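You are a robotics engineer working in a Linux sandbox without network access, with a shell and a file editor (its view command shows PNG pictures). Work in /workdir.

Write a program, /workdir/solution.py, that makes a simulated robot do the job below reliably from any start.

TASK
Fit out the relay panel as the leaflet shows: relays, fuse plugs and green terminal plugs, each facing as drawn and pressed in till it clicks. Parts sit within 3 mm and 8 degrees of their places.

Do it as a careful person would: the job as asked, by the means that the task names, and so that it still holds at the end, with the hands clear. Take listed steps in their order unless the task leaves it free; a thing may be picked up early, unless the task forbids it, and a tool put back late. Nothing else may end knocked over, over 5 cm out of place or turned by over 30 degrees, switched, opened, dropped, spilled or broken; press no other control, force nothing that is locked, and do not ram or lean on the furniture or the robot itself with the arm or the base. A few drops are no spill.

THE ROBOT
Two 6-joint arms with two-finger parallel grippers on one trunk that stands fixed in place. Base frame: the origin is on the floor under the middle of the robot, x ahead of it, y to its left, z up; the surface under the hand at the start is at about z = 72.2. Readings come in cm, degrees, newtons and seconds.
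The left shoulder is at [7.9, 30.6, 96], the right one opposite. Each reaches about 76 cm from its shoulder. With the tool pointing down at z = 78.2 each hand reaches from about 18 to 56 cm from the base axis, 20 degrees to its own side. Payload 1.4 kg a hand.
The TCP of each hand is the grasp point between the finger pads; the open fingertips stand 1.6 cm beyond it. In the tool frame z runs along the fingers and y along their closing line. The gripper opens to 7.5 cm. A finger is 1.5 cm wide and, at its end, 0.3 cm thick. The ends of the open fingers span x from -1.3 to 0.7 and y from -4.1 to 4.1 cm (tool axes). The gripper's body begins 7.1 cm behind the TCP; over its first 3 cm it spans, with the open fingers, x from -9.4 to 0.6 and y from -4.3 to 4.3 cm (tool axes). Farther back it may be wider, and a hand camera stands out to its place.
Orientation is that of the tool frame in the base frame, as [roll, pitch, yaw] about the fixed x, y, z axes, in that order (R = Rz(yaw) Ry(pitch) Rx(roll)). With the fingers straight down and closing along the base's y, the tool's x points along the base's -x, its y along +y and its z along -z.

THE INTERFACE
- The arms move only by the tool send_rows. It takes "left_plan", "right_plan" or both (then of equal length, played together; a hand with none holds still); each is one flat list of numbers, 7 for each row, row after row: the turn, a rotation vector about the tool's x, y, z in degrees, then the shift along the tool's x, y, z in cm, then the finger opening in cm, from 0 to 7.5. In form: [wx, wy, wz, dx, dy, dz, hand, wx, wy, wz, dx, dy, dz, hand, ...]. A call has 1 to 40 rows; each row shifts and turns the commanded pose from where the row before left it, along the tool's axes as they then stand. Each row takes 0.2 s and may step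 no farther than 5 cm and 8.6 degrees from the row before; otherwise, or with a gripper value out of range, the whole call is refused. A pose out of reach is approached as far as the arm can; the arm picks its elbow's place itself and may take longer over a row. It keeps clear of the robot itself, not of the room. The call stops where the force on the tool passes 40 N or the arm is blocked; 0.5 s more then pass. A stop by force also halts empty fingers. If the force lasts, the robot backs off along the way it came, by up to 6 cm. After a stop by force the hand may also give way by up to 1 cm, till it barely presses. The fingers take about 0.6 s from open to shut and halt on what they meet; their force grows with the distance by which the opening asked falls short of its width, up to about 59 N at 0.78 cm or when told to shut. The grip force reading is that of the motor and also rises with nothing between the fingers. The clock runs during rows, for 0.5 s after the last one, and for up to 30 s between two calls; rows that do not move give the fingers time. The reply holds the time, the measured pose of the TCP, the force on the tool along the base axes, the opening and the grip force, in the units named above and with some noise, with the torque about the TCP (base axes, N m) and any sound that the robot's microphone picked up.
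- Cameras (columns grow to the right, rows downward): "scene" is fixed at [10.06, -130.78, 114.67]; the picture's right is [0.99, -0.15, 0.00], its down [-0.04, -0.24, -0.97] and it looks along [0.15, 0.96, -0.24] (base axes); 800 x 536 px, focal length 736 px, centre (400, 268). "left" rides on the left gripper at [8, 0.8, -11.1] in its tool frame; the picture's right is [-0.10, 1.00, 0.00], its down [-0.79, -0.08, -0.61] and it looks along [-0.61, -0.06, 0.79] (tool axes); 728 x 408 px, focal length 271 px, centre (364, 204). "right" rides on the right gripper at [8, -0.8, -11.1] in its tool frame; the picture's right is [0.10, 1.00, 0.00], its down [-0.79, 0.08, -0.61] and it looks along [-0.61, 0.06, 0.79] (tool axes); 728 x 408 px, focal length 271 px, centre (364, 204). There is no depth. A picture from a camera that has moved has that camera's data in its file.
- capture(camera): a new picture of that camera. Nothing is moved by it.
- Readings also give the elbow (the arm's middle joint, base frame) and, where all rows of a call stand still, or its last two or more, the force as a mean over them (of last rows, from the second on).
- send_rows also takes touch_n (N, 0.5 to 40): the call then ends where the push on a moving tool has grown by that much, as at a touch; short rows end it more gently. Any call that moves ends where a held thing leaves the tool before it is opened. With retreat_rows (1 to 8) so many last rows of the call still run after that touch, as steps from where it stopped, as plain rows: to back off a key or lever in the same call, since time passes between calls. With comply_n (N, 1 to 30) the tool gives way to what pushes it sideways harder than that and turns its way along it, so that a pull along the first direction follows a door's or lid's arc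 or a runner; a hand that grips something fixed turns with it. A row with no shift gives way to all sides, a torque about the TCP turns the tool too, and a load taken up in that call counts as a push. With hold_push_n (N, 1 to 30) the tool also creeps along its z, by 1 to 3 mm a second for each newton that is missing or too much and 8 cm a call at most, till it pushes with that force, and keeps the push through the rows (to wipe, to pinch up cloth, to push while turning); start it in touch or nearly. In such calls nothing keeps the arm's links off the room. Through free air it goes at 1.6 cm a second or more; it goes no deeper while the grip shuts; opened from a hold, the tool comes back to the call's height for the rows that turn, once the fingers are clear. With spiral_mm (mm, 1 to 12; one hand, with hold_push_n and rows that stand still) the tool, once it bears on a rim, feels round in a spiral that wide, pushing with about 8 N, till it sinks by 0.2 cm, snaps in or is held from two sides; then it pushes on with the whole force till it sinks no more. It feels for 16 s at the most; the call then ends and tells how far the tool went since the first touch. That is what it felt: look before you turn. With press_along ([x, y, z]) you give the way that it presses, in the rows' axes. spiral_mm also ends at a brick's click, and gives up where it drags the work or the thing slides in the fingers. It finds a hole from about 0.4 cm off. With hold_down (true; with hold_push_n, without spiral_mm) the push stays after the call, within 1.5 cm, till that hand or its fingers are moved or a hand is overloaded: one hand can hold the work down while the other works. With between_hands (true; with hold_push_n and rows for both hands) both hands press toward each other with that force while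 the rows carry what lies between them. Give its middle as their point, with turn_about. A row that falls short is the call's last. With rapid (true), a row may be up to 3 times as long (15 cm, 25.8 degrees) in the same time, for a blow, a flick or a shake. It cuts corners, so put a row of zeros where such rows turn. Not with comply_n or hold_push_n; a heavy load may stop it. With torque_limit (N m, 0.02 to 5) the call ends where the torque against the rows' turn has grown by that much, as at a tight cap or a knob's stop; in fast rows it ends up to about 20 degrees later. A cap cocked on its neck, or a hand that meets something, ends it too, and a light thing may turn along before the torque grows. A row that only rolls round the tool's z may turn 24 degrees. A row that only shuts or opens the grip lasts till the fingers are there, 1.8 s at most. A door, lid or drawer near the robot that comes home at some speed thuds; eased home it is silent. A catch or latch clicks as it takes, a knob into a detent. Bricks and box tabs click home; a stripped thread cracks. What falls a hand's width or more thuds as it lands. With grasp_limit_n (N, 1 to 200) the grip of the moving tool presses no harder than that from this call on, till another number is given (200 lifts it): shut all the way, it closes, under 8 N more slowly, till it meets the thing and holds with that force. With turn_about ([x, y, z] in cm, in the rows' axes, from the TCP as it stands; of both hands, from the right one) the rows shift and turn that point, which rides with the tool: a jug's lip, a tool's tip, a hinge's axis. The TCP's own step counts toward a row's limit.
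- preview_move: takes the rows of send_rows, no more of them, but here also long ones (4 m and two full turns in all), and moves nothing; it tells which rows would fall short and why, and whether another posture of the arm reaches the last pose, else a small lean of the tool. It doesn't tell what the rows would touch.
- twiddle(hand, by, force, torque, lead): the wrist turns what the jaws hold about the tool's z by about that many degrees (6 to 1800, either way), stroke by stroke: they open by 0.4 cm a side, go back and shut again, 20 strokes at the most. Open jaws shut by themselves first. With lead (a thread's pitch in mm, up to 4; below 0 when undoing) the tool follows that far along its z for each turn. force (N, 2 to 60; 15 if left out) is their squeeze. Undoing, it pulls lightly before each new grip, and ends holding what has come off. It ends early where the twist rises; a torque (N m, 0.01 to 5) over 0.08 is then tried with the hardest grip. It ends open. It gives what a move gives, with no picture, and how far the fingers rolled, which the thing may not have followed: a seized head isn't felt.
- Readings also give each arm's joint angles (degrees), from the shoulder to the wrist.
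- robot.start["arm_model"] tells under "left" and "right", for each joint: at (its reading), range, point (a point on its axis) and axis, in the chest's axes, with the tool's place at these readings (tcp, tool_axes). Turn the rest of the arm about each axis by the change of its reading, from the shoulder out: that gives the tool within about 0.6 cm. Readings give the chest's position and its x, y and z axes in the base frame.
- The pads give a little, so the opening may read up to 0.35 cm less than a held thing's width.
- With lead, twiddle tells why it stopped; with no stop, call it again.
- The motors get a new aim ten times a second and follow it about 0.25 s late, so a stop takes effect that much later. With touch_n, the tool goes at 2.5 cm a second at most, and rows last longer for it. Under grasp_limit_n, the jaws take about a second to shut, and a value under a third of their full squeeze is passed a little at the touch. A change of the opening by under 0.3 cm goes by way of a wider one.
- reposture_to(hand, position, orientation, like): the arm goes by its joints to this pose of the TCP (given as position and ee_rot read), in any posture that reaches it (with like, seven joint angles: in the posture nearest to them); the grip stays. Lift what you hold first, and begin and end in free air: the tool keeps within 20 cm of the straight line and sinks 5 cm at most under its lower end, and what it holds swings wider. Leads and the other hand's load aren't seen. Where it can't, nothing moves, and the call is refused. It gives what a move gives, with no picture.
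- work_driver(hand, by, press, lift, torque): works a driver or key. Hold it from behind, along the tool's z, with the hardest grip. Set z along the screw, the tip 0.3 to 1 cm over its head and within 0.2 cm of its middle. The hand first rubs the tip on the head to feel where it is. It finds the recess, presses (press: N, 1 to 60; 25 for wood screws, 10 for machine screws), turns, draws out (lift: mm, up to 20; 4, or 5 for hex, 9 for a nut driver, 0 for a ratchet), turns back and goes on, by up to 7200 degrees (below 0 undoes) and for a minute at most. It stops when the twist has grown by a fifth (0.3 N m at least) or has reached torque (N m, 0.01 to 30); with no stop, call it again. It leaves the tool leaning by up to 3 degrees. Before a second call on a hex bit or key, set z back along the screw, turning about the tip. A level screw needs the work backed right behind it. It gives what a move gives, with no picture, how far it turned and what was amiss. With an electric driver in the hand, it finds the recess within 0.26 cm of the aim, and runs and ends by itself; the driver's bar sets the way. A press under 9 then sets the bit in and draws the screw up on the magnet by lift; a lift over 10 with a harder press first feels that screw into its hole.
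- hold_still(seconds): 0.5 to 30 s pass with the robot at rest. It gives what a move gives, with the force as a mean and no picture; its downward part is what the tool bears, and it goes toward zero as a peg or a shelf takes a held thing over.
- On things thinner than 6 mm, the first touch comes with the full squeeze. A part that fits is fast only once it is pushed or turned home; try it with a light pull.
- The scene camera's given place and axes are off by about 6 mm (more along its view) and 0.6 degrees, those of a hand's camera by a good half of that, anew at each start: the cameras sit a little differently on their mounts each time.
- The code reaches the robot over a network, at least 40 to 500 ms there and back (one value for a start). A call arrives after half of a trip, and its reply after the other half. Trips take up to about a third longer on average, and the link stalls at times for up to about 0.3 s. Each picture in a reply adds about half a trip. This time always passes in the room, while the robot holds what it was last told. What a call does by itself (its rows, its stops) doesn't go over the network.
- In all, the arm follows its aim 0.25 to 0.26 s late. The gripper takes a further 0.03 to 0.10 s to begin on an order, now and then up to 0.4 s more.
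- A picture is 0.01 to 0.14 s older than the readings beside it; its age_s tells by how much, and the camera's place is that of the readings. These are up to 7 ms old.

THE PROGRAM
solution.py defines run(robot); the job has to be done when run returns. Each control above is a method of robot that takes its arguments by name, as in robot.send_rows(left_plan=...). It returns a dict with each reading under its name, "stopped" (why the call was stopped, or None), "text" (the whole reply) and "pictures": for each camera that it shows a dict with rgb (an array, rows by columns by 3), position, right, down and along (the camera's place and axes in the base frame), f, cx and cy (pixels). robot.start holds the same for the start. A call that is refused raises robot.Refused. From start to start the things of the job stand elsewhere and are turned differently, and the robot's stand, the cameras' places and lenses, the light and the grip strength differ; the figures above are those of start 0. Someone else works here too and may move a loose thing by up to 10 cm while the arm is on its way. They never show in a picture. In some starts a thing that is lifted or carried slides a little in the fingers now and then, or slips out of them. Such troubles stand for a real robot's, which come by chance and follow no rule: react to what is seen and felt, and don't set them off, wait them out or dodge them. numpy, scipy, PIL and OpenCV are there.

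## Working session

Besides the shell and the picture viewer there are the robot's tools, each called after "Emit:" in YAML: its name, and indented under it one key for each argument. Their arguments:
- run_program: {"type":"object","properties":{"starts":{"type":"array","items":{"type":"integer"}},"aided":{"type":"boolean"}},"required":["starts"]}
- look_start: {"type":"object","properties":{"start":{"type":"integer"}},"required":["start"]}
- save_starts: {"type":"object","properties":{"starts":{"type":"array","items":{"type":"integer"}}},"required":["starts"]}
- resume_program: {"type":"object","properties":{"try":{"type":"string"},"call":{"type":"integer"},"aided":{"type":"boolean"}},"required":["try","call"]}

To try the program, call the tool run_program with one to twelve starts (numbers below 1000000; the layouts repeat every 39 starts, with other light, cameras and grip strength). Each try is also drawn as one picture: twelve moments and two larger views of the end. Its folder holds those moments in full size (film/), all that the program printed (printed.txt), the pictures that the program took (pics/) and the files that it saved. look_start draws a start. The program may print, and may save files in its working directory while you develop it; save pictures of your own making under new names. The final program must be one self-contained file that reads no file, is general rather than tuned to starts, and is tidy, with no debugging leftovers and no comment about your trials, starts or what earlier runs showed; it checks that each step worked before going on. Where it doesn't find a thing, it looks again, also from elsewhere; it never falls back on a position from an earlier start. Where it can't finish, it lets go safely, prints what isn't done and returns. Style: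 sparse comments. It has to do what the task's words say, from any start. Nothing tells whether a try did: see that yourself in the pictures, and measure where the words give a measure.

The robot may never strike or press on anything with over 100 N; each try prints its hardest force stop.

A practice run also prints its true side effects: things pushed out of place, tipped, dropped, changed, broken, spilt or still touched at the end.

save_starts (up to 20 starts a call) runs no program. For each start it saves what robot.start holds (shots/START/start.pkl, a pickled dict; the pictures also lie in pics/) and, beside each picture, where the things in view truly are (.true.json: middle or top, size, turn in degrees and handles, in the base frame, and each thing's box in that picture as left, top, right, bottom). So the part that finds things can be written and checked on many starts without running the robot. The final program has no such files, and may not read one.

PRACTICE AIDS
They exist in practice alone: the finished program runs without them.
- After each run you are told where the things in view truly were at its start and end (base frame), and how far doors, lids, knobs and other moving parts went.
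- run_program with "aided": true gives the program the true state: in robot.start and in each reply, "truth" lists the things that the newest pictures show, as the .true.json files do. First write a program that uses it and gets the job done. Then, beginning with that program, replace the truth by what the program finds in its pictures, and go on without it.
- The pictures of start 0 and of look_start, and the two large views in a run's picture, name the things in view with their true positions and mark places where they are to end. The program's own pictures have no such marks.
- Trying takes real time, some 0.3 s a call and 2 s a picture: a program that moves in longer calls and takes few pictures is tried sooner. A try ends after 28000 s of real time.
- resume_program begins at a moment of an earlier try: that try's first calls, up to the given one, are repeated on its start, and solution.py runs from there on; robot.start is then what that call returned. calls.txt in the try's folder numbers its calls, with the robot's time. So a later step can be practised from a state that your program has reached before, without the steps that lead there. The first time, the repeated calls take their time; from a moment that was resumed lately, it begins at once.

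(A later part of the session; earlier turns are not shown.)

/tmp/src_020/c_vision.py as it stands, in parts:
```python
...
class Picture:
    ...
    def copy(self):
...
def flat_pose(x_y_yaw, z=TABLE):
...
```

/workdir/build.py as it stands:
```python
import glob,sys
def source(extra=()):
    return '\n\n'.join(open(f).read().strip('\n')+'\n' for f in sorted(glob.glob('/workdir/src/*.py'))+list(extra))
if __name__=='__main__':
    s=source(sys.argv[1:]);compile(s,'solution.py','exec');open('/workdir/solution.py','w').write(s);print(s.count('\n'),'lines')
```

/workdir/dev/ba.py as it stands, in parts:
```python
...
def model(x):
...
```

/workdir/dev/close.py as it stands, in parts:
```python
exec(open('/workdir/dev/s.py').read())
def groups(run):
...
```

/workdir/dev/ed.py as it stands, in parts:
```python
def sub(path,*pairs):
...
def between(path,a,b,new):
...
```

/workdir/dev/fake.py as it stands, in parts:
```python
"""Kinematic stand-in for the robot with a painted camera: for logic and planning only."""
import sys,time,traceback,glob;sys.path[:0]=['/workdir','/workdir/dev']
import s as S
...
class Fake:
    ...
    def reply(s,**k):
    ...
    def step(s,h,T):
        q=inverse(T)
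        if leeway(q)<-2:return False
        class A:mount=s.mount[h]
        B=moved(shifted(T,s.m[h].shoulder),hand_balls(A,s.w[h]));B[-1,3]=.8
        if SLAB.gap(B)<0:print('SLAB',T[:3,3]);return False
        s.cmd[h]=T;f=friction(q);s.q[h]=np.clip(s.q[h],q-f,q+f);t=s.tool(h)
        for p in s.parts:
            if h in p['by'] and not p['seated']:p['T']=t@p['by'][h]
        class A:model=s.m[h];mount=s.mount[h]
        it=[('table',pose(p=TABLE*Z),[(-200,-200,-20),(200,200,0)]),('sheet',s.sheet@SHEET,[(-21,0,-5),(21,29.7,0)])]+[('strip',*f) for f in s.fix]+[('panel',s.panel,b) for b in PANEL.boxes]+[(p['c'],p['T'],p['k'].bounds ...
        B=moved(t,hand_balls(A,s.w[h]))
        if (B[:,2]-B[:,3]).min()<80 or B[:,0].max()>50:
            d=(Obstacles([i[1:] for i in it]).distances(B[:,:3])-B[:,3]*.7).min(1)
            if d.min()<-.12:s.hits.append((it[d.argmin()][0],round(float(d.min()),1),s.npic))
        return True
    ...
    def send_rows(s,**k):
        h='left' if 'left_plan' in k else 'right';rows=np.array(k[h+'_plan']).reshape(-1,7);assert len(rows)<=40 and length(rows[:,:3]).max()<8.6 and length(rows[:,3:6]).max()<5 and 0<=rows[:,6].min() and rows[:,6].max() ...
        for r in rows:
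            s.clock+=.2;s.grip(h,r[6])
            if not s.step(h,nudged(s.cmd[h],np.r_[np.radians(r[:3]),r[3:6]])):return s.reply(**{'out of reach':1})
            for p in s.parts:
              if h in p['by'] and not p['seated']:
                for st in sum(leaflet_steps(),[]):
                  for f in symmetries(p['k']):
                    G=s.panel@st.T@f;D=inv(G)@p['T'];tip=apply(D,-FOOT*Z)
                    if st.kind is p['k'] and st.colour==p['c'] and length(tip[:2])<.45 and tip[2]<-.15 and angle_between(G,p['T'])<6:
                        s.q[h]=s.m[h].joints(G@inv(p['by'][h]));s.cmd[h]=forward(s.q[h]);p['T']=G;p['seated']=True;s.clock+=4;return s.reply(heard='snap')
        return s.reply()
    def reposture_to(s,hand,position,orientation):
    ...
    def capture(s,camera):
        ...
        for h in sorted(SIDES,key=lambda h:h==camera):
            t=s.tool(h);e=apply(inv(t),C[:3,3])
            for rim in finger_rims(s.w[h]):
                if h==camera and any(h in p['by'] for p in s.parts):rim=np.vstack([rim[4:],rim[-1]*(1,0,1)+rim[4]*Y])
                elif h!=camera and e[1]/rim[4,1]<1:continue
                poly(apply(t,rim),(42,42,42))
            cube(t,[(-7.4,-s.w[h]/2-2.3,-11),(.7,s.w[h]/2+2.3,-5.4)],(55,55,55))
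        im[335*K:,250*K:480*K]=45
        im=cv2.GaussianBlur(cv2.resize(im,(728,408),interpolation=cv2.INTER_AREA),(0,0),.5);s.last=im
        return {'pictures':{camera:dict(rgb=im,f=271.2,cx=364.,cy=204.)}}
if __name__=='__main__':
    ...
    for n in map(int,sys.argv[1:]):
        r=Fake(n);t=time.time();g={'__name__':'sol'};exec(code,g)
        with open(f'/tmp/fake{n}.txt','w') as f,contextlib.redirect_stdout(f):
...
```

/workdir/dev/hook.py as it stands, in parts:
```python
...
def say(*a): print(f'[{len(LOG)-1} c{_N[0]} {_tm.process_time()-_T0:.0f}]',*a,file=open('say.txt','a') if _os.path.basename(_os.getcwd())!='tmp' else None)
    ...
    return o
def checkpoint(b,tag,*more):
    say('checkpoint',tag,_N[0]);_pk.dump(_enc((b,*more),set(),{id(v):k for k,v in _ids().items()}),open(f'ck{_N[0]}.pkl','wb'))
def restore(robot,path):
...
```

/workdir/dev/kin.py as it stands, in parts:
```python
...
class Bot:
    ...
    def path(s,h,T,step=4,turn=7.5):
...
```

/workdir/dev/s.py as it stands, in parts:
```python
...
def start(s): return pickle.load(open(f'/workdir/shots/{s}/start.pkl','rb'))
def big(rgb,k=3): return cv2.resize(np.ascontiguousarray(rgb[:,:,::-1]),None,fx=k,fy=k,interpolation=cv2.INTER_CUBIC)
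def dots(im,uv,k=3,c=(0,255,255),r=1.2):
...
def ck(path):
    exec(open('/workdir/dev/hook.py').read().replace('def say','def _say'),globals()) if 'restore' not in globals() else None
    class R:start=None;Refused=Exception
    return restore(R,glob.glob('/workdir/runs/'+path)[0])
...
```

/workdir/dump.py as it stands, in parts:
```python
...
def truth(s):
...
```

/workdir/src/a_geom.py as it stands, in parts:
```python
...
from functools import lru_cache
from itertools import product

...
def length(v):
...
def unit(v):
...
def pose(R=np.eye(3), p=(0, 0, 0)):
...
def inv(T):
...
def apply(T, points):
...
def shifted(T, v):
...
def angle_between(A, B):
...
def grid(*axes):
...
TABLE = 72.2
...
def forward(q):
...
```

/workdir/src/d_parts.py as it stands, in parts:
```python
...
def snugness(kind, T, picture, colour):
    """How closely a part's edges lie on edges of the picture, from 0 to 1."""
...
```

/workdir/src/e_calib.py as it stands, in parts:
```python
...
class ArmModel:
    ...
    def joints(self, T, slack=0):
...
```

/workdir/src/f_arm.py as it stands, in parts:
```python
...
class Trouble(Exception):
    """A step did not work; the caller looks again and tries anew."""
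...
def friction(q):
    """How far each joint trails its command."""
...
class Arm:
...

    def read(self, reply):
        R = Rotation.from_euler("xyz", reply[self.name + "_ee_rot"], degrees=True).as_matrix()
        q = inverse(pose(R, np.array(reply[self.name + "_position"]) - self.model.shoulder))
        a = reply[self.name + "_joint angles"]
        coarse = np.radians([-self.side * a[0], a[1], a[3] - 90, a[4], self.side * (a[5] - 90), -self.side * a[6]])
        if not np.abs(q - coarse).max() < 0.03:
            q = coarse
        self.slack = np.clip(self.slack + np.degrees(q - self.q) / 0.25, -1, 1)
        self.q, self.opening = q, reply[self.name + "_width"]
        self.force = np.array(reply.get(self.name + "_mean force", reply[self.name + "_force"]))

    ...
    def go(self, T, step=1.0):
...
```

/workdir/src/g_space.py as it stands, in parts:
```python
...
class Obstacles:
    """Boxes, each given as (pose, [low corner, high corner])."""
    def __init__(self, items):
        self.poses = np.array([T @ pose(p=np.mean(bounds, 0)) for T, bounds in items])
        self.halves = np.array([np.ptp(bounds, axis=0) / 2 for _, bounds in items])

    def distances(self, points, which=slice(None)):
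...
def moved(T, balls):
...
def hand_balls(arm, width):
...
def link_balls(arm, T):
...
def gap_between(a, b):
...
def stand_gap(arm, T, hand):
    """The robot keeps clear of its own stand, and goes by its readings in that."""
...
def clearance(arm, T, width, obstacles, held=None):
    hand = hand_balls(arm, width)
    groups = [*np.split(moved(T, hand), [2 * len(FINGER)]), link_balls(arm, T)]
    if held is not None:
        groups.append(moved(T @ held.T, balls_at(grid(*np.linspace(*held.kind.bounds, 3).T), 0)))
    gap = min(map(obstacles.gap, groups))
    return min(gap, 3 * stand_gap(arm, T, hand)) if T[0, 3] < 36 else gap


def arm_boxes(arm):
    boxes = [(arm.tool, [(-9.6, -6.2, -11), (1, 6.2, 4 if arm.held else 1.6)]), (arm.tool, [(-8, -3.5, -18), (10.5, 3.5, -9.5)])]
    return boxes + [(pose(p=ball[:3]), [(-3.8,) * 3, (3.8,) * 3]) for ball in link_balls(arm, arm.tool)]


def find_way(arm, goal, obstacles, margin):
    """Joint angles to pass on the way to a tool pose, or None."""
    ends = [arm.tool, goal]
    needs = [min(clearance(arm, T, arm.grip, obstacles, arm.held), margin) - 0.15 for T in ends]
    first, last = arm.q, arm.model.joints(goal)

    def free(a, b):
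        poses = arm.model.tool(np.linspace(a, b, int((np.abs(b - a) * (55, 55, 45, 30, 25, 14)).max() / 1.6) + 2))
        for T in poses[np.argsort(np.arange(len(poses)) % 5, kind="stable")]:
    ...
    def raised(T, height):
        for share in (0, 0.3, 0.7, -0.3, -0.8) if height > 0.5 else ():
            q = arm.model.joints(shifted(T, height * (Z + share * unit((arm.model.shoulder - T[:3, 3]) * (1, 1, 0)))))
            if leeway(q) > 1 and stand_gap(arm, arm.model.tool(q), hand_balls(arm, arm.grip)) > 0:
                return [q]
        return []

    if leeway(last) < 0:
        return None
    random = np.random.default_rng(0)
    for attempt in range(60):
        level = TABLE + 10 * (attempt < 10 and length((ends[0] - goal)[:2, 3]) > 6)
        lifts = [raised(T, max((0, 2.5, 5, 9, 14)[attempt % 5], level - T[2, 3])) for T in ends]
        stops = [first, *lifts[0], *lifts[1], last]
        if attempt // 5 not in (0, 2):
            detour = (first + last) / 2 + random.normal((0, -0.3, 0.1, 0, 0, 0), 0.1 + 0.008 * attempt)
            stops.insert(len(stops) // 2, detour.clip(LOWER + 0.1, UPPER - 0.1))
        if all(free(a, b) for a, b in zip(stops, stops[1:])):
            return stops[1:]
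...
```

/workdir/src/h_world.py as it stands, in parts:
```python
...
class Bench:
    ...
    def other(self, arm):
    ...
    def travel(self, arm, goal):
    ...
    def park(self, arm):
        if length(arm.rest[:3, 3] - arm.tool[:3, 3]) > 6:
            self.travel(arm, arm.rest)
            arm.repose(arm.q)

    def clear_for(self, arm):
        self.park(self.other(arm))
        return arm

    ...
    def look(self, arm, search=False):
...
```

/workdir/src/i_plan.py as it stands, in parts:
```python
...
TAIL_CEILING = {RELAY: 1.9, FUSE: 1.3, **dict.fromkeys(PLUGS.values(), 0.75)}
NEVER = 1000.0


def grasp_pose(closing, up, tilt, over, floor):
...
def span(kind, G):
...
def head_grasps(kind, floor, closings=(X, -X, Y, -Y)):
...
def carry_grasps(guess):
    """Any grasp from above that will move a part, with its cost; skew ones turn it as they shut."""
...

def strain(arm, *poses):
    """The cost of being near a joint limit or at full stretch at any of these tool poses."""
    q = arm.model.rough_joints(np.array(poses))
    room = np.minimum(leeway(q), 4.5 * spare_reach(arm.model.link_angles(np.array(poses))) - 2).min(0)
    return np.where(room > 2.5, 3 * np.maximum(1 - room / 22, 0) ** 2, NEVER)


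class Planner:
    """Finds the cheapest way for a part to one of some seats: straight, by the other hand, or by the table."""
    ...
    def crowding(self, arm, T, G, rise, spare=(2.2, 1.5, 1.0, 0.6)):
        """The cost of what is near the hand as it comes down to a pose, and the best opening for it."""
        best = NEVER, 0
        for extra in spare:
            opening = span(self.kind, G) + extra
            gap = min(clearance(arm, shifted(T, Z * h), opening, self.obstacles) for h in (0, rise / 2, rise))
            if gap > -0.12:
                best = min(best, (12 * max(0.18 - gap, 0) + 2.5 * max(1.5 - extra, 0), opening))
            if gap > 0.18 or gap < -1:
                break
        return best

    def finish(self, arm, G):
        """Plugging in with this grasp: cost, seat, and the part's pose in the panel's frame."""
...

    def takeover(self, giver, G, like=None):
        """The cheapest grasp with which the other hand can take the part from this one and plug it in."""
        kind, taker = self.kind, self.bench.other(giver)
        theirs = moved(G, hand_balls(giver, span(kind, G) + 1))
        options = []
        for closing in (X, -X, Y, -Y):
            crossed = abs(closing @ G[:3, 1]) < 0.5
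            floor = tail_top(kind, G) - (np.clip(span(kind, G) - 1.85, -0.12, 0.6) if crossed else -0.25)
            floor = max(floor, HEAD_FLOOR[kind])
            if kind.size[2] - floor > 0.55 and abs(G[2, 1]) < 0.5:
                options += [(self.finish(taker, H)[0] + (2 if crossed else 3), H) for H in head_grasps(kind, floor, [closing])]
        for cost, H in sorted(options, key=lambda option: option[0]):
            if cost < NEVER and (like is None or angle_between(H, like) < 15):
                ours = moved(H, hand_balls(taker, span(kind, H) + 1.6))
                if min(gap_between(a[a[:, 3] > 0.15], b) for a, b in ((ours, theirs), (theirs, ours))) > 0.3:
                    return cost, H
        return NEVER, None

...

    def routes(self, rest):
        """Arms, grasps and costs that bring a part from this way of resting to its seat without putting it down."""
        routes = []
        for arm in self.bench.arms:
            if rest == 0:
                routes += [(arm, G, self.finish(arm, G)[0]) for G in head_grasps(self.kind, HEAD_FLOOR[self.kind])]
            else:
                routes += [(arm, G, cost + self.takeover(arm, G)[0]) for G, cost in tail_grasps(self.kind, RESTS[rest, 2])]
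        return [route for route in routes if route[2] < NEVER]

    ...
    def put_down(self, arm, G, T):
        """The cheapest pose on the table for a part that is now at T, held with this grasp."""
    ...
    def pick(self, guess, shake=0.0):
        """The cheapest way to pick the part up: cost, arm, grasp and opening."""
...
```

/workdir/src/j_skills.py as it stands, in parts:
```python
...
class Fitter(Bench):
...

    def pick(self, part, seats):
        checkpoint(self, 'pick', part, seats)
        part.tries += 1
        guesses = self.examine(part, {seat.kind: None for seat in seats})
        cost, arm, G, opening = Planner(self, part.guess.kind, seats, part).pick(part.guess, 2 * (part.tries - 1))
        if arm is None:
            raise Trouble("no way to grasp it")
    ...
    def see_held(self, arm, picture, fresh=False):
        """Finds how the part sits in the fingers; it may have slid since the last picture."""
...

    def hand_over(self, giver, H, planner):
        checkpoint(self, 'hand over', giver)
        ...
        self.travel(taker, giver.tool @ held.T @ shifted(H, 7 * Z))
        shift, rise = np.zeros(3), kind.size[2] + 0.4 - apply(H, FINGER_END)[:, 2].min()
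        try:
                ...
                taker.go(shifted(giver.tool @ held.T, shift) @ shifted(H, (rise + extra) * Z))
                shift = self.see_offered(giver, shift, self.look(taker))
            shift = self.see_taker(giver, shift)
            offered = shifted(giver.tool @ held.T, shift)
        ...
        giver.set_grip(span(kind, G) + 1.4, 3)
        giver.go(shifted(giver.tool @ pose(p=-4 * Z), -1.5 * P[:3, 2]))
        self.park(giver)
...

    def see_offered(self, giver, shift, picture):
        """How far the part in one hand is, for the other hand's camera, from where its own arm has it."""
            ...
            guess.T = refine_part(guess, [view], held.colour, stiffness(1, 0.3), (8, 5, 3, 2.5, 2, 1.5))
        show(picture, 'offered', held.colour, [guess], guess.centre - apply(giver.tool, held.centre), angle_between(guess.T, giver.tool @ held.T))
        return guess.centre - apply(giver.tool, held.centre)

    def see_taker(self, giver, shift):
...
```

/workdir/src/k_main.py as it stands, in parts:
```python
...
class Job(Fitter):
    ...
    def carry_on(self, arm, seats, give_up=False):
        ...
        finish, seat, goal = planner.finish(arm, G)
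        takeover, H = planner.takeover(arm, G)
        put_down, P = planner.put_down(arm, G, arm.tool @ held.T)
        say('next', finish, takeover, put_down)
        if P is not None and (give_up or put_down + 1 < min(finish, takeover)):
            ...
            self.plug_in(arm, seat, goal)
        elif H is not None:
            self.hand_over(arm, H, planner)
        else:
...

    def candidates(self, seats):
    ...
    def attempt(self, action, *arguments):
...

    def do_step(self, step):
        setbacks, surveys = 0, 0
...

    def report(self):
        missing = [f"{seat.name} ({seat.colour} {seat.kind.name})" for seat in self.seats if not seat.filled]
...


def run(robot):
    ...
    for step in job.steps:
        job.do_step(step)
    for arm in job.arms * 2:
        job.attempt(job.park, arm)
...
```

```bash
cd /workdir && export OPENBLAS_NUM_THREADS=1 && cat > /tmp/e.py <<'E'
import sys;sys.path[:0]=['/workdir/dev']
from ed import *
f='g_space.py'
sub(f,'''        self.poses = np.array([T @''','''        self.items = items
        self.poses = np.array([T @''','3 * stand_gap(arm, T, hand)','1.5 * stand_gap(arm, T, hand)',
'def find_way(arm, goal, obstacles, margin):','def find_way(arm, goal, obstacles, margin, attempts=range(60)):','for attempt in range(60):','for attempt in attempts:','hand_balls(arm, arm.grip)) > 0:','hand_balls(arm, arm.grip)) > 0.5:')
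sub('f_arm.py','''    def read(self''','''    def imagined(self, T, grip):
        twin = copy(self)
        twin.q, twin.slack, twin.grip, twin.held = self.model.joints(T), 0, grip, None
        return twin

    def read(self''')
f='i_plan.py'
sub(f,'''                best = min(best, (12 * max(0.18 - gap, 0) + 2.5 * max(1.5 - extra, 0), opening))
''','''                hemmed = max(2 - stand_gap(arm, shifted(T, Z * rise), hand_balls(arm, opening)), 0)
                best = min(best, (12 * max(0.18 - gap, 0) + 2.5 * max(1.5 - extra, 0) + hemmed ** 2, opening))
''','NEVER = 1000.0\n','NEVER = 1000.0\nSTAND_OFF = pose(p=7 * Z)\n','def strain(','''def withdrawn(G):
    return shifted(G @ pose(p=-4.5 * Z), -2.5 * Z)


def strain(''')
between(f,'    def takeover(','        kind, taker =','''    def takeovers(self, giver, G):
        """The grasps with which the other hand can take the part from this one and plug it in, cheapest first."""
''')
between(f,'                options += [(self.finish(taker','    def routes(','''                for H in head_grasps(kind, floor, [closing]):
                    wrists = length(apply(G - H, (-4.4, 0, -20)))
                    options.append((self.finish(taker, H)[0] + (2 if crossed else 3) + 0.2 * max(20 - wrists, 0), H))
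        for cost, H in sorted(options, key=lambda option: option[0]):
            if cost < NEVER:
                ours = moved(H, hand_balls(taker, span(kind, H) + 1.6))
                if min(gap_between(a[a[:, 3] > 0.15], b) for a, b in ((ours, theirs), (theirs, ours))) > 0.3:
                    yield cost, H

    def takeover_cost(self, giver, G):
        return next(self.takeovers(giver, G), (NEVER,))[0]

    def meeting(self, giver, G, H):
        """A pose of the part in the air where both hands can hold it, low over bare mat if possible; or None."""
        taker, random = self.bench.other(giver), self.bench.random
        places = random.uniform((24, -18, TABLE + 8), (48, 18, TABLE + 24), (60000, 3))
        P = pose(Rotation.from_quat(random.normal(size=(len(places), 4))).as_matrix(), places)
        P = P[strain(giver, P @ G) < 1.2]
        cost = strain(giver, P @ G, P @ withdrawn(G)) + strain(taker, P @ H, P @ STAND_OFF @ H)
        P, cost = P[cost < 3], cost[cost < 3]
        places, heights = P[:, :3, 3], P[:, 2, 3:] - TABLE - 0.5
        sights = unit(places - apply(P @ H, taker.mount[:3, 3]))
        for spots, weight in ((places - Z * heights, 0.25), (places + sights * heights / np.maximum(-sights[:, 2:], 0.2), 0.15)):
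            cost -= weight * self.obstacles.distances(spots)[1:].min(0).clip(0, 6)
        cost += 0.1 * heights[:, 0] + 0.3 * np.maximum(29 - places[:, 0], 0) + 1.5 * sights[:, 2]
        for T in P[np.argsort(cost)][:1200]:
            hands = (giver, T @ G, T @ withdrawn(G)), (taker, T @ H, T @ STAND_OFF @ H)
            if all(self.has_room(*a, *b[:2]) for a, b in (hands, hands[::-1])):
                if all(self.can_leave(a[0], a[2], *b[:2]) for a, b in (hands, hands[::-1])):
                    return T
        return None

    def has_room(self, arm, near, far, other, theirs):
        body = np.vstack([link_balls(other, theirs), moved(theirs, hand_balls(other, 4.5))])
        return all(gap_between(link_balls(arm, T), body) > 3 and clearance(arm, T, 4.5, self.obstacles) > 2.2 for T in (near, far))

    def can_leave(self, arm, T, other, theirs):
        obstacles = Obstacles(self.obstacles.items + arm_boxes(other.imagined(theirs, 3)))
        return find_way(arm.imagined(T, 4.5), arm.rest, obstacles, 1.8, (0, 2, 3))

''')
sub(f,'cost + self.takeover(arm, G)[0]','cost + self.takeover_cost(arm, G)')
sub('g_space.py','''    boxes = [(arm.tool, [(-9.6, -6.2, -11), (1, 6.2, 4 if arm.held else 1.6)]), (arm.tool, [(-8, -3.5, -18), (10.5, 3.5, -9.5)])]
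    return boxes + [(pose(p=ball[:3]), [(-3.8,) * 3, (3.8,) * 3]) for ball in link_balls(arm, arm.tool)]
''','''    T, half = arm.tool, max(arm.grip, 3) / 2
    boxes = [(T, [(-9.6, -6.2, -11), (1, 6.2, -4.8)]), (T, [(-8, -3.5, -18), (10.5, 3.5, -9.5)]),
             (T, [(-6.5, -half - 2.2, -4.8), (1, half + 2.2, -1.5)]), (T, [(-3.5, -half - 0.8, -1.5), (1, half + 0.8, 1.6)])]
    if arm.held:
        boxes.append((T @ arm.held.T, arm.held.kind.bounds))
    return boxes + [(pose(p=ball[:3]), [(-3.8,) * 3, (3.8,) * 3]) for ball in link_balls(arm, T)]
''')
f='j_skills.py'
between(f,'    def hand_over(','        shift, rise =','''    def hand_over(self, giver, planner):
        checkpoint(self, 'hand over', giver)
        taker, held = self.other(giver), giver.held
        kind, G = held.kind, inv(held.T)
        for _, wished in islice(planner.takeovers(giver, G), 5):
            P = planner.meeting(giver, G, wished)
            if P is not None:
                break
        else:
            raise Trouble("no room to change hands")
        say('meet', P[:3, 3], wished[:3, 1], wished[:3, 2])
        self.travel(giver, P @ G)
        self.see_held(giver, self.look(giver))
        H = next((H for _, H in planner.takeovers(giver, inv(held.T)) if angle_between(H, wished) < 15), None)
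        if H is None:
            raise Trouble("the part has slid")
        taker.grip = span(kind, H) + 1.6
        self.travel(taker, giver.tool @ held.T @ STAND_OFF @ H)
''')
sub(f,'giver.go(shifted(giver.tool @ pose(p=-4 * Z), -1.5 * P[:3, 2]))','giver.go(giver.tool @ inv(G) @ withdrawn(G))',
'''                shift = self.see_offered(giver, shift, self.look(taker))
''','''                shift, snug = self.see_offered(giver, shift, self.look(taker))
            if snug < 0.36:
                raise Trouble("the other hand does not see the part well")
''','''held.centre), angle_between(guess.T, giver.tool @ held.T))
        return guess.centre - apply(giver.tool, held.centre)
''','''held.centre))
        return guess.centre - apply(giver.tool, held.centre), snugness(held.kind, guess.T, view, held.colour)
''','def pick(self, part, seats):','def pick(self, part, seats, shake):','2 * (part.tries - 1))','shake)')
sub('a_geom.py','import product','import islice, product')
sub('h_world.py','''            self.travel(arm, arm.rest)
''','''            try:
                self.travel(arm, arm.rest)
            except Trouble:
                for hand in self.other(arm), arm:
                    self.travel(hand, hand.rest)
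''')
f='k_main.py'
sub(f,'takeover, H = planner.takeover(arm, G)','takeover = planner.takeover_cost(arm, G)','''elif H is not None:
            self.hand_over(arm, H, planner)''','''elif takeover < NEVER:
            self.hand_over(arm, planner)''',"say('next', finish, takeover, put_down)","say('next', np.round([finish, takeover, put_down], 1))")
between(f,'    def do_step(','    def report(','''    def fit_one(self, seats):
        """Fills one of these seats; tells whether that worked."""
        setbacks = in_hand = surveys = 0
        for _ in range(30):
            parts = self.candidates(seats)
            if self.holder:
                worked = self.attempt(self.carry_on, self.holder, seats, in_hand > 2)
                in_hand += not worked
            elif parts:
                own = [seat for seat in seats if seat.colour == parts[0].colour]
                worked, in_hand = self.attempt(self.pick, parts[0], own, np.clip(2 * setbacks - 2, 0, 6)), 0
            elif surveys < 4:
                worked, surveys = self.attempt(self.survey), surveys + 1
            else:
                break
            if any(seat.filled for seat in seats):
                return True
            setbacks += not worked
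        for _ in range(3):
            if self.holder:
                self.attempt(self.carry_on, self.holder, [], True)
        return False

''')
sub(f,'''        job.do_step(step)
''','''        all(job.fit_one([seat for seat in step if not seat.filled]) for _ in step)
''')
s=open('/workdir/dev/fake.py').read()
s=s.replace("s.cmd[h]=T;f=friction(q);","s.cmd[h]=T\n        if any(h in p['by'] and p['seated'] for p in s.parts):return True\n        f=friction(q);").replace("s.cmd[h]=forward(s.q[h]);p['T']=G;p['seated']=True;s.clock+=4;return s.reply(heard='snap')\n        return s.reply()","p['T']=G;p['seated']=True;s.clock+=4;H=dict(heard='snap')\n        return s.reply(**H)").replace("s.clock+=.7;","s.clock+=.7;H={};").replace("<.45 and tip","<.55 and tip").replace("p['T'])<6","p['T'])<8")
open('/workdir/dev/fake.py','w').write(s)
s=open('/workdir/dev/hook.py').read().replace("def checkpoint(b,tag,*more):\n    say('checkpoint',tag,_N[0]);","def checkpoint(b,tag,*more):\n    say('ck',tag);");open('/workdir/dev/hook.py','w').write(s)
E
python3 /tmp/e.py && python3 build.py dev/hook.py && (python3 dev/fake.py $(seq 0 2 38) > /tmp/f0.txt & python3 dev/fake.py $(seq 1 2 38) > /tmp/f1.txt; wait); cat /tmp/f0.txt /tmp/f1.txt | grep -v "seated 10 .*trouble {} hits \[\]" | sed 's/clock.*trouble//'
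```

```text
2207 lines
Still running in the background as job /tmp/bash_jobs.1000/0e473342c9bd (pid 6539).
```

```bash
cat /tmp/bash_jobs.1000/0e473342c9bd/stdout | cut -c1-200; cd /tmp; grep -H TROUBLE fake*.txt | sed 's/\[.*TROUBLE//' | sort | uniq -c | cut -c1-130 | head -30
```

```text
2207 lines
2 seated 10  {'the other hand does not see the': 1} hits []
26 seated 10  {'no room to change hands': 3} hits []
32 seated 9  {'it does not look like the part': 2} hits []
34 seated 9  {} hits []
1 seated 7  {'the other hand does not see the': 25, 'the other hand missed the part': 2, 'no way on with this grasp': 3} hits []
3 seated 10  {'no way to grasp it': 4} hits []
13 seated 9  {} hits [('strip', -0.3, 102)]
25 seated 10  {'the other hand missed the part': 4, 'the part has slid': 1} hits []
29 seated 9  {'no way to grasp it': 20} hits []
37 seated 10  {'out of reach': 1} hits []
      3 fake1.txt: no way on with this grasp carry_on
     25 fake1.txt: the other hand does not see the part well carry_on hand_over:1941
      2 fake1.txt: the other hand missed the part carry_on hand_over:1949
      1 fake2.txt: the other hand does not see the part well carry_on hand_over:1941
      4 fake25.txt: the other hand missed the part carry_on hand_over:1949
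      1 fake25.txt: the part has slid carry_on hand_over:1932
      3 fake26.txt: no room to change hands carry_on hand_over:1926
     20 fake29.txt: no way to grasp it pick:1877
      4 fake3.txt: no way to grasp it pick:1877
      2 fake32.txt: it does not look like the part pick:1874 examine
      1 fake37.txt: out of reach carry_on put_down travel follow send
```

```bash
cd /tmp; grep -m1 -B12 TROUBLE fake1.txt | grep -v "ck \|Setback" | cut -c1-110; echo; grep -m1 -B16 TROUBLE fake25.txt | grep "offered\|examine\|taker\|held"| cut -c1-110;echo;  grep -m1 -B8 TROUBLE fake26.txt | grep "pick \|examine\|next" | cut -c1-110; for n in 29 3 32; do grep -m1 -B2 TROUBLE fake$n.txt | head -1 | cut -c1-120; done; cd /workdir; python3 dump.py 29 | cut -c1-100
```

```text
[93 c297 43] review green  snug 0.91 [-0.06  0.11  0.02]
[93 c299 43] reached [ 0.   -0.01  0.  ] [0. 0. 0.]
[93 c300 43] shut 1.424 1.4240000000003414 3 way plug
[94 c302 43] held green   0.83 [ 0.05  0.11 -0.09] [ 0.04 -0.01 -0.05] 1.424
[94 c302 43] next [1000.     4.8    7.9]
[94 c302 43] meet [ 39.1  -10.49  80.92] [-1. -0. -0.] [ 0.    0.52 -0.86]
[95 c304 44] held green   0.79 [ 0.01  0.   -0.02] [ 0. -0. -0.] 1.424
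[96 c307 44] offered green  snug 0.21 [ 0.05 -0.04 -0.21]
[97 c309 44] offered green  snug 0.00 [ 0.03 -0.06 -0.28]
[97 c311 44] TROUBLE the other hand does not see the part well carry_on hand_over:1941

[70 c208 33] examine red [('fuse ', 2, -0.2), ('fuse ', 2, 1.9)] snug 0.92 [ 53.47 -22.78  73.08]
[72 c215 35] held red   0.84 [ 0.17 -0.53  0.08] [-0.04 -0.    0.12] 2.9
[73 c217 36] held red   0.84 [ 0.02 -0.04  0.02] [ 0. -0.  0.] 2.9
[74 c220 36] offered red  snug 0.91 [-0.17  0.32  0.03]
[75 c222 36] offered red  snug 0.91 [-0.16  0.29 -0.  ]
[76 c223 36] taker seen [0.05 0.05] 0.54033107

[55 c155 28] pick right 7.07692001074272 [ 0. -1. -0.] [ 0.86  0.   -0.52] 5.200646934268168
[57 c162 29] next [1000.     2.2    5.5]
[69 c210 31] examine red [('fuse ', 2, -0.2), ('fuse ', 2, 2.2)] snug 0.93 [ 64.19 -28.19  73.02]
[107 c339 55] examine green [('4 way', 1, 0.3), ('4 way', 4, 2.2)] snug 0.94 [ 64.88 -35.7   73.09]
[117 c369 62] examine green  snug 0.46 [28.91  9.24 74.04]
--- 29
  relay panel [41.9, -0.1, 74.2] [25.0, 17.0, 4.0] -173.0 0 srl 
  orange relay [54.3, 13.8, 74.4]  -117.0 0 srl 
  blue relay [37.1, 41.9, 75.1]  -109.0 0 srl 
  blue relay [56.3, 32.8, 74.4]  104.0 0 srl 
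  orange relay [43.6, 27.2, 74.4]  26.0 0 srl 
  purple relay [51.7, 18.7, 74.4]  -37.0 0 srl 
  red fuse plug [63.8, -28.7, 72.8]  -7.0 90 srl 
  yellow fuse plug [53.6, -30.9, 72.8]  -172.0 90 srl 
  three way terminal [29.4, -26.7, 73.0]  139.0 90 srl 
  five way terminal  [29.1, -36.3, 73.0]  -102.0 90 srl 
  four way terminal  [45.0, -12.2, 73.0]  -120.0 90 srl 
  relay strip [33.7, 32.1, 72.9] [26.0, 5.2, 1.4] -109.0 0 srl 
  plug strip [37.5, -24.5, 72.9] [17.4, 5.2, 1.4] -90.0 0 srl 
  fuse strip [48.5, -21.5, 72.9] [10.0, 5.2, 1.4] -90.0 0 srl 
```

```bash
cd /workdir && export OPENBLAS_NUM_THREADS=1 && python3 - <<'E'
s=open('dev/fake.py').read()
s=s.replace("        r=Fake(n);t=time","        os.makedirs(f'/tmp/fk/{n}/tmp',exist_ok=True);os.chdir(f'/tmp/fk/{n}/tmp');[os.remove(f) for f in glob.glob('*')]\n        r=Fake(n);t=time").replace("s.last=im\n","s.last=im;cv2.imwrite(f'{s.npic-1}.jpg',im[:,:,::-1])\n")
open('dev/fake.py','w').write(s)
E
(python3 dev/fake.py 29 26 32 >/dev/null & python3 dev/fake.py 1 3 25 >/dev/null; wait); python3 dump.py 32 | grep -i "termin\|panel"; grep -m1 -B2 TROUBLE /tmp/fake25.txt | head -1;grep -m1 -B10 TROUBLE /tmp/fake25.txt | grep meet; cat > /tmp/a.py <<'E'
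exec(open('/workdir/dev/s.py').read())
cv2.imwrite('v/a.png',np.hstack([cv2.imread(f'/tmp/fk/{n}/tmp/{i}.jpg')[:330,150:580] for n,i in ((1,96),(1,97),(32,117))]))
def last(n,c):return ck(f'../../tmp/fk/{n}/tmp/ck%d.pkl'%max(k for k in (int(f.split('ck')[-1][:-4]) for f in glob.glob(f'/tmp/fk/{n}/tmp/ck*')) if k<=c))
for n,c,col in ((29,210,'red'),(3,339,'green')):
    job,part,seats=last(n,c);g=part.guess;pl=Planner(job,g.kind,seats,part);arm=job.arms[1];o=[]
    for G,cost in carry_grasps(g):
        T=g.T@G;s=strain(arm,T,shifted(T,3.5*Z))
        if s<NEVER:
            B=np.vstack([moved(T,hand_balls(arm,span(g.kind,G)+1)),link_balls(arm,T)]);d=pl.obstacles.distances(B[:,:3])-B[:,3];i,j=np.unravel_index(d.argmin(),d.shape)
            o.append((round(float(d.min()),2),pl.obstacles.poses[i,:3,3].round().tolist(),int(j-len(B)),round(float(s),1),round(float(pl.crowding(arm,T,G,3.5)[0]),1),round(float(pl.put_down(arm,G,g.T)[0]),1)))
    print(n,len(o),sorted(o)[::-1][:3])
E
python3 /tmp/a.py
```

```text
  relay panel [39.7, 5.9, 74.2] [25.0, 17.0, 4.0] -166.0 0 srl 
  three way terminal [59.5, -17.1, 73.0]  175.0 90 srl 
  five way terminal  [26.9, -30.4, 73.0]  80.0 90 srl 
  four way terminal  [56.7, -8.9, 73.0]  121.0 90 srl 
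[76 c226 37] taken 0.0 1.200000000013193
[72 c215 36] meet [27.48  4.57 81.05] [1. 0. 0.] [ 0.    0.52 -0.86]
29 54 [(-1.27, [78.0, -7.0, 80.0], -260, 0.0, 1000.0, 6.1), (-1.29, [78.0, -7.0, 80.0], -260, 0.2, 1000.0, 6.1), (-1.39, [78.0, -7.0, 80.0], -260, 0.0, 1000.0, 6.1)]
3 50 [(-0.9, [80.0, -13.0, 80.0], -259, 1.6, 1000.0, 6.9), (-0.9, [80.0, -13.0, 80.0], -259, 1.5, 1000.0, 6.9), (-0.92, [80.0, -13.0, 80.0], -259, 0.7, 1000.0, 6.8)]
```

View /workdir/v/a.png

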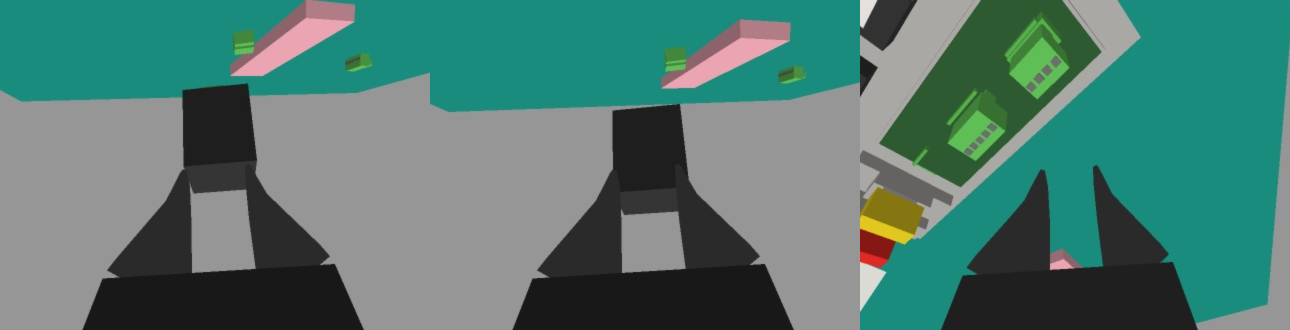

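```bash
cd /workdir && export OPENBLAS_NUM_THREADS=1 && cat > /tmp/a.py <<'E'
exec(open('/workdir/dev/s.py').read())
o=[]
for s in range(39):
    tr=truth(s);l=[t for t in tr if t['name']=='leaflet']
    if not l: continue
    S=flat_pose([*l[0]['centre'][:2],l[0]['yaw']])@pose(p=(0,-9.65,0))
    for t in tr:
        if t['name'].endswith(('relay','fuse plug','terminal plug')):
            x,y,_=apply(inv(S),t['centre']);d=np.hypot(max(abs(x)-21,0),max(-y,0))
            if d<5.5:o.append((round(float(d),1),s,t['name'][:8],round(float(x),1),round(float(y),1)))
print(sorted(o))
ims=[]
for s in (29,3):
    st=start(s)['pictures']['scene'];im=big(st['rgb'],2);l=[t for t in truth(s) if t['name']=='leaflet'][0]
    S=flat_pose([*l['centre'][:2],l['yaw']])@pose(p=(0,-9.65,0))
    C=pose(np.c_[st['right'],st['down'],st['along']],st['position']);L=apply(inv(C)@S,grid((-21,21),(0,5,10,15,19.3),(0,)));uv=L[:,:2]/L[:,2:]*st['f']+(st['cx'],st['cy']);dots(im,uv,2,r=3)
    c=uv.mean(0)*2;ims.append(cv2.getRectSubPix(im,(640,520),(float(c[0]),float(c[1]-60))))
cv2.imwrite('v/a.png',np.hstack(ims))
E
python3 /tmp/a.py
```

```text
[(3.7, 11, 'yellow f', 19.2, -3.7), (4.0, 26, 'red fuse', 15.6, -4.0), (4.0, 33, 'red fuse', 9.3, -4.0), (4.1, 24, 'yellow f', 19.5, -4.1), (4.2, 5, 'orange r', -23.7, -3.2), (4.3, 7, 'orange r', -14.1, -4.3), (4.4, 12, 'four way', 20.1, -4.4), (4.6, 18, 'yellow f', 17.2, -4.6), (4.7, 5, 'red fuse', 10.7, -4.7), (5.1, 6, 'three wa', 5.2, -5.1), (5.2, 27, 'blue rel', -26.2, 1.0)]Traceback (most recent call last):
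  File "/tmp/a.py", line 14, in <module>
    st=start(s)['pictures']['scene'];im=big(st['rgb'],2);l=[t for t in truth(s) if t['name']=='leaflet'][0]
                                                           ~~~~~~~~~~~~~~~~~~~~~~~~~~~~~~~~~~~~~~~~~~~~~^^^
IndexError: list index out of range
```

View /workdir/v/a.png

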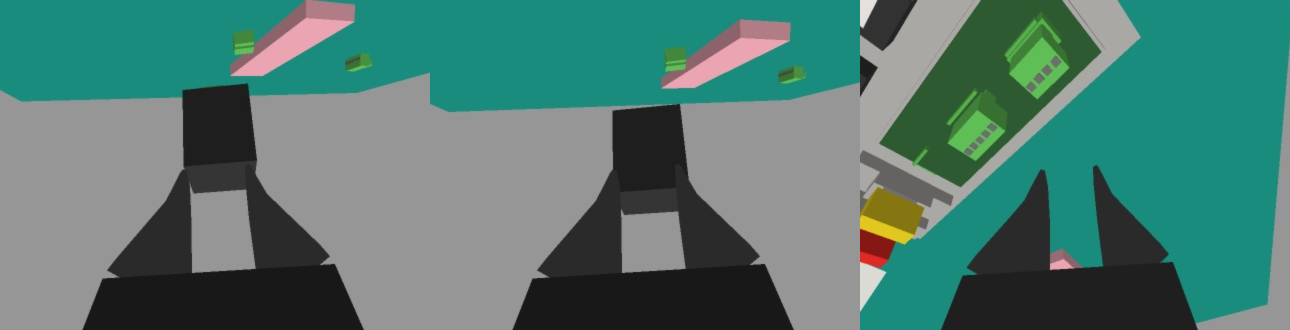

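```bash
cd /workdir && python3 build.py dev/hook.py && cp solution.py dev/sol_021.py && ls runs/020_start204
```

```text
2207 lines
calls.txt
film
film.png
pics
printed.txt
solution.py
```

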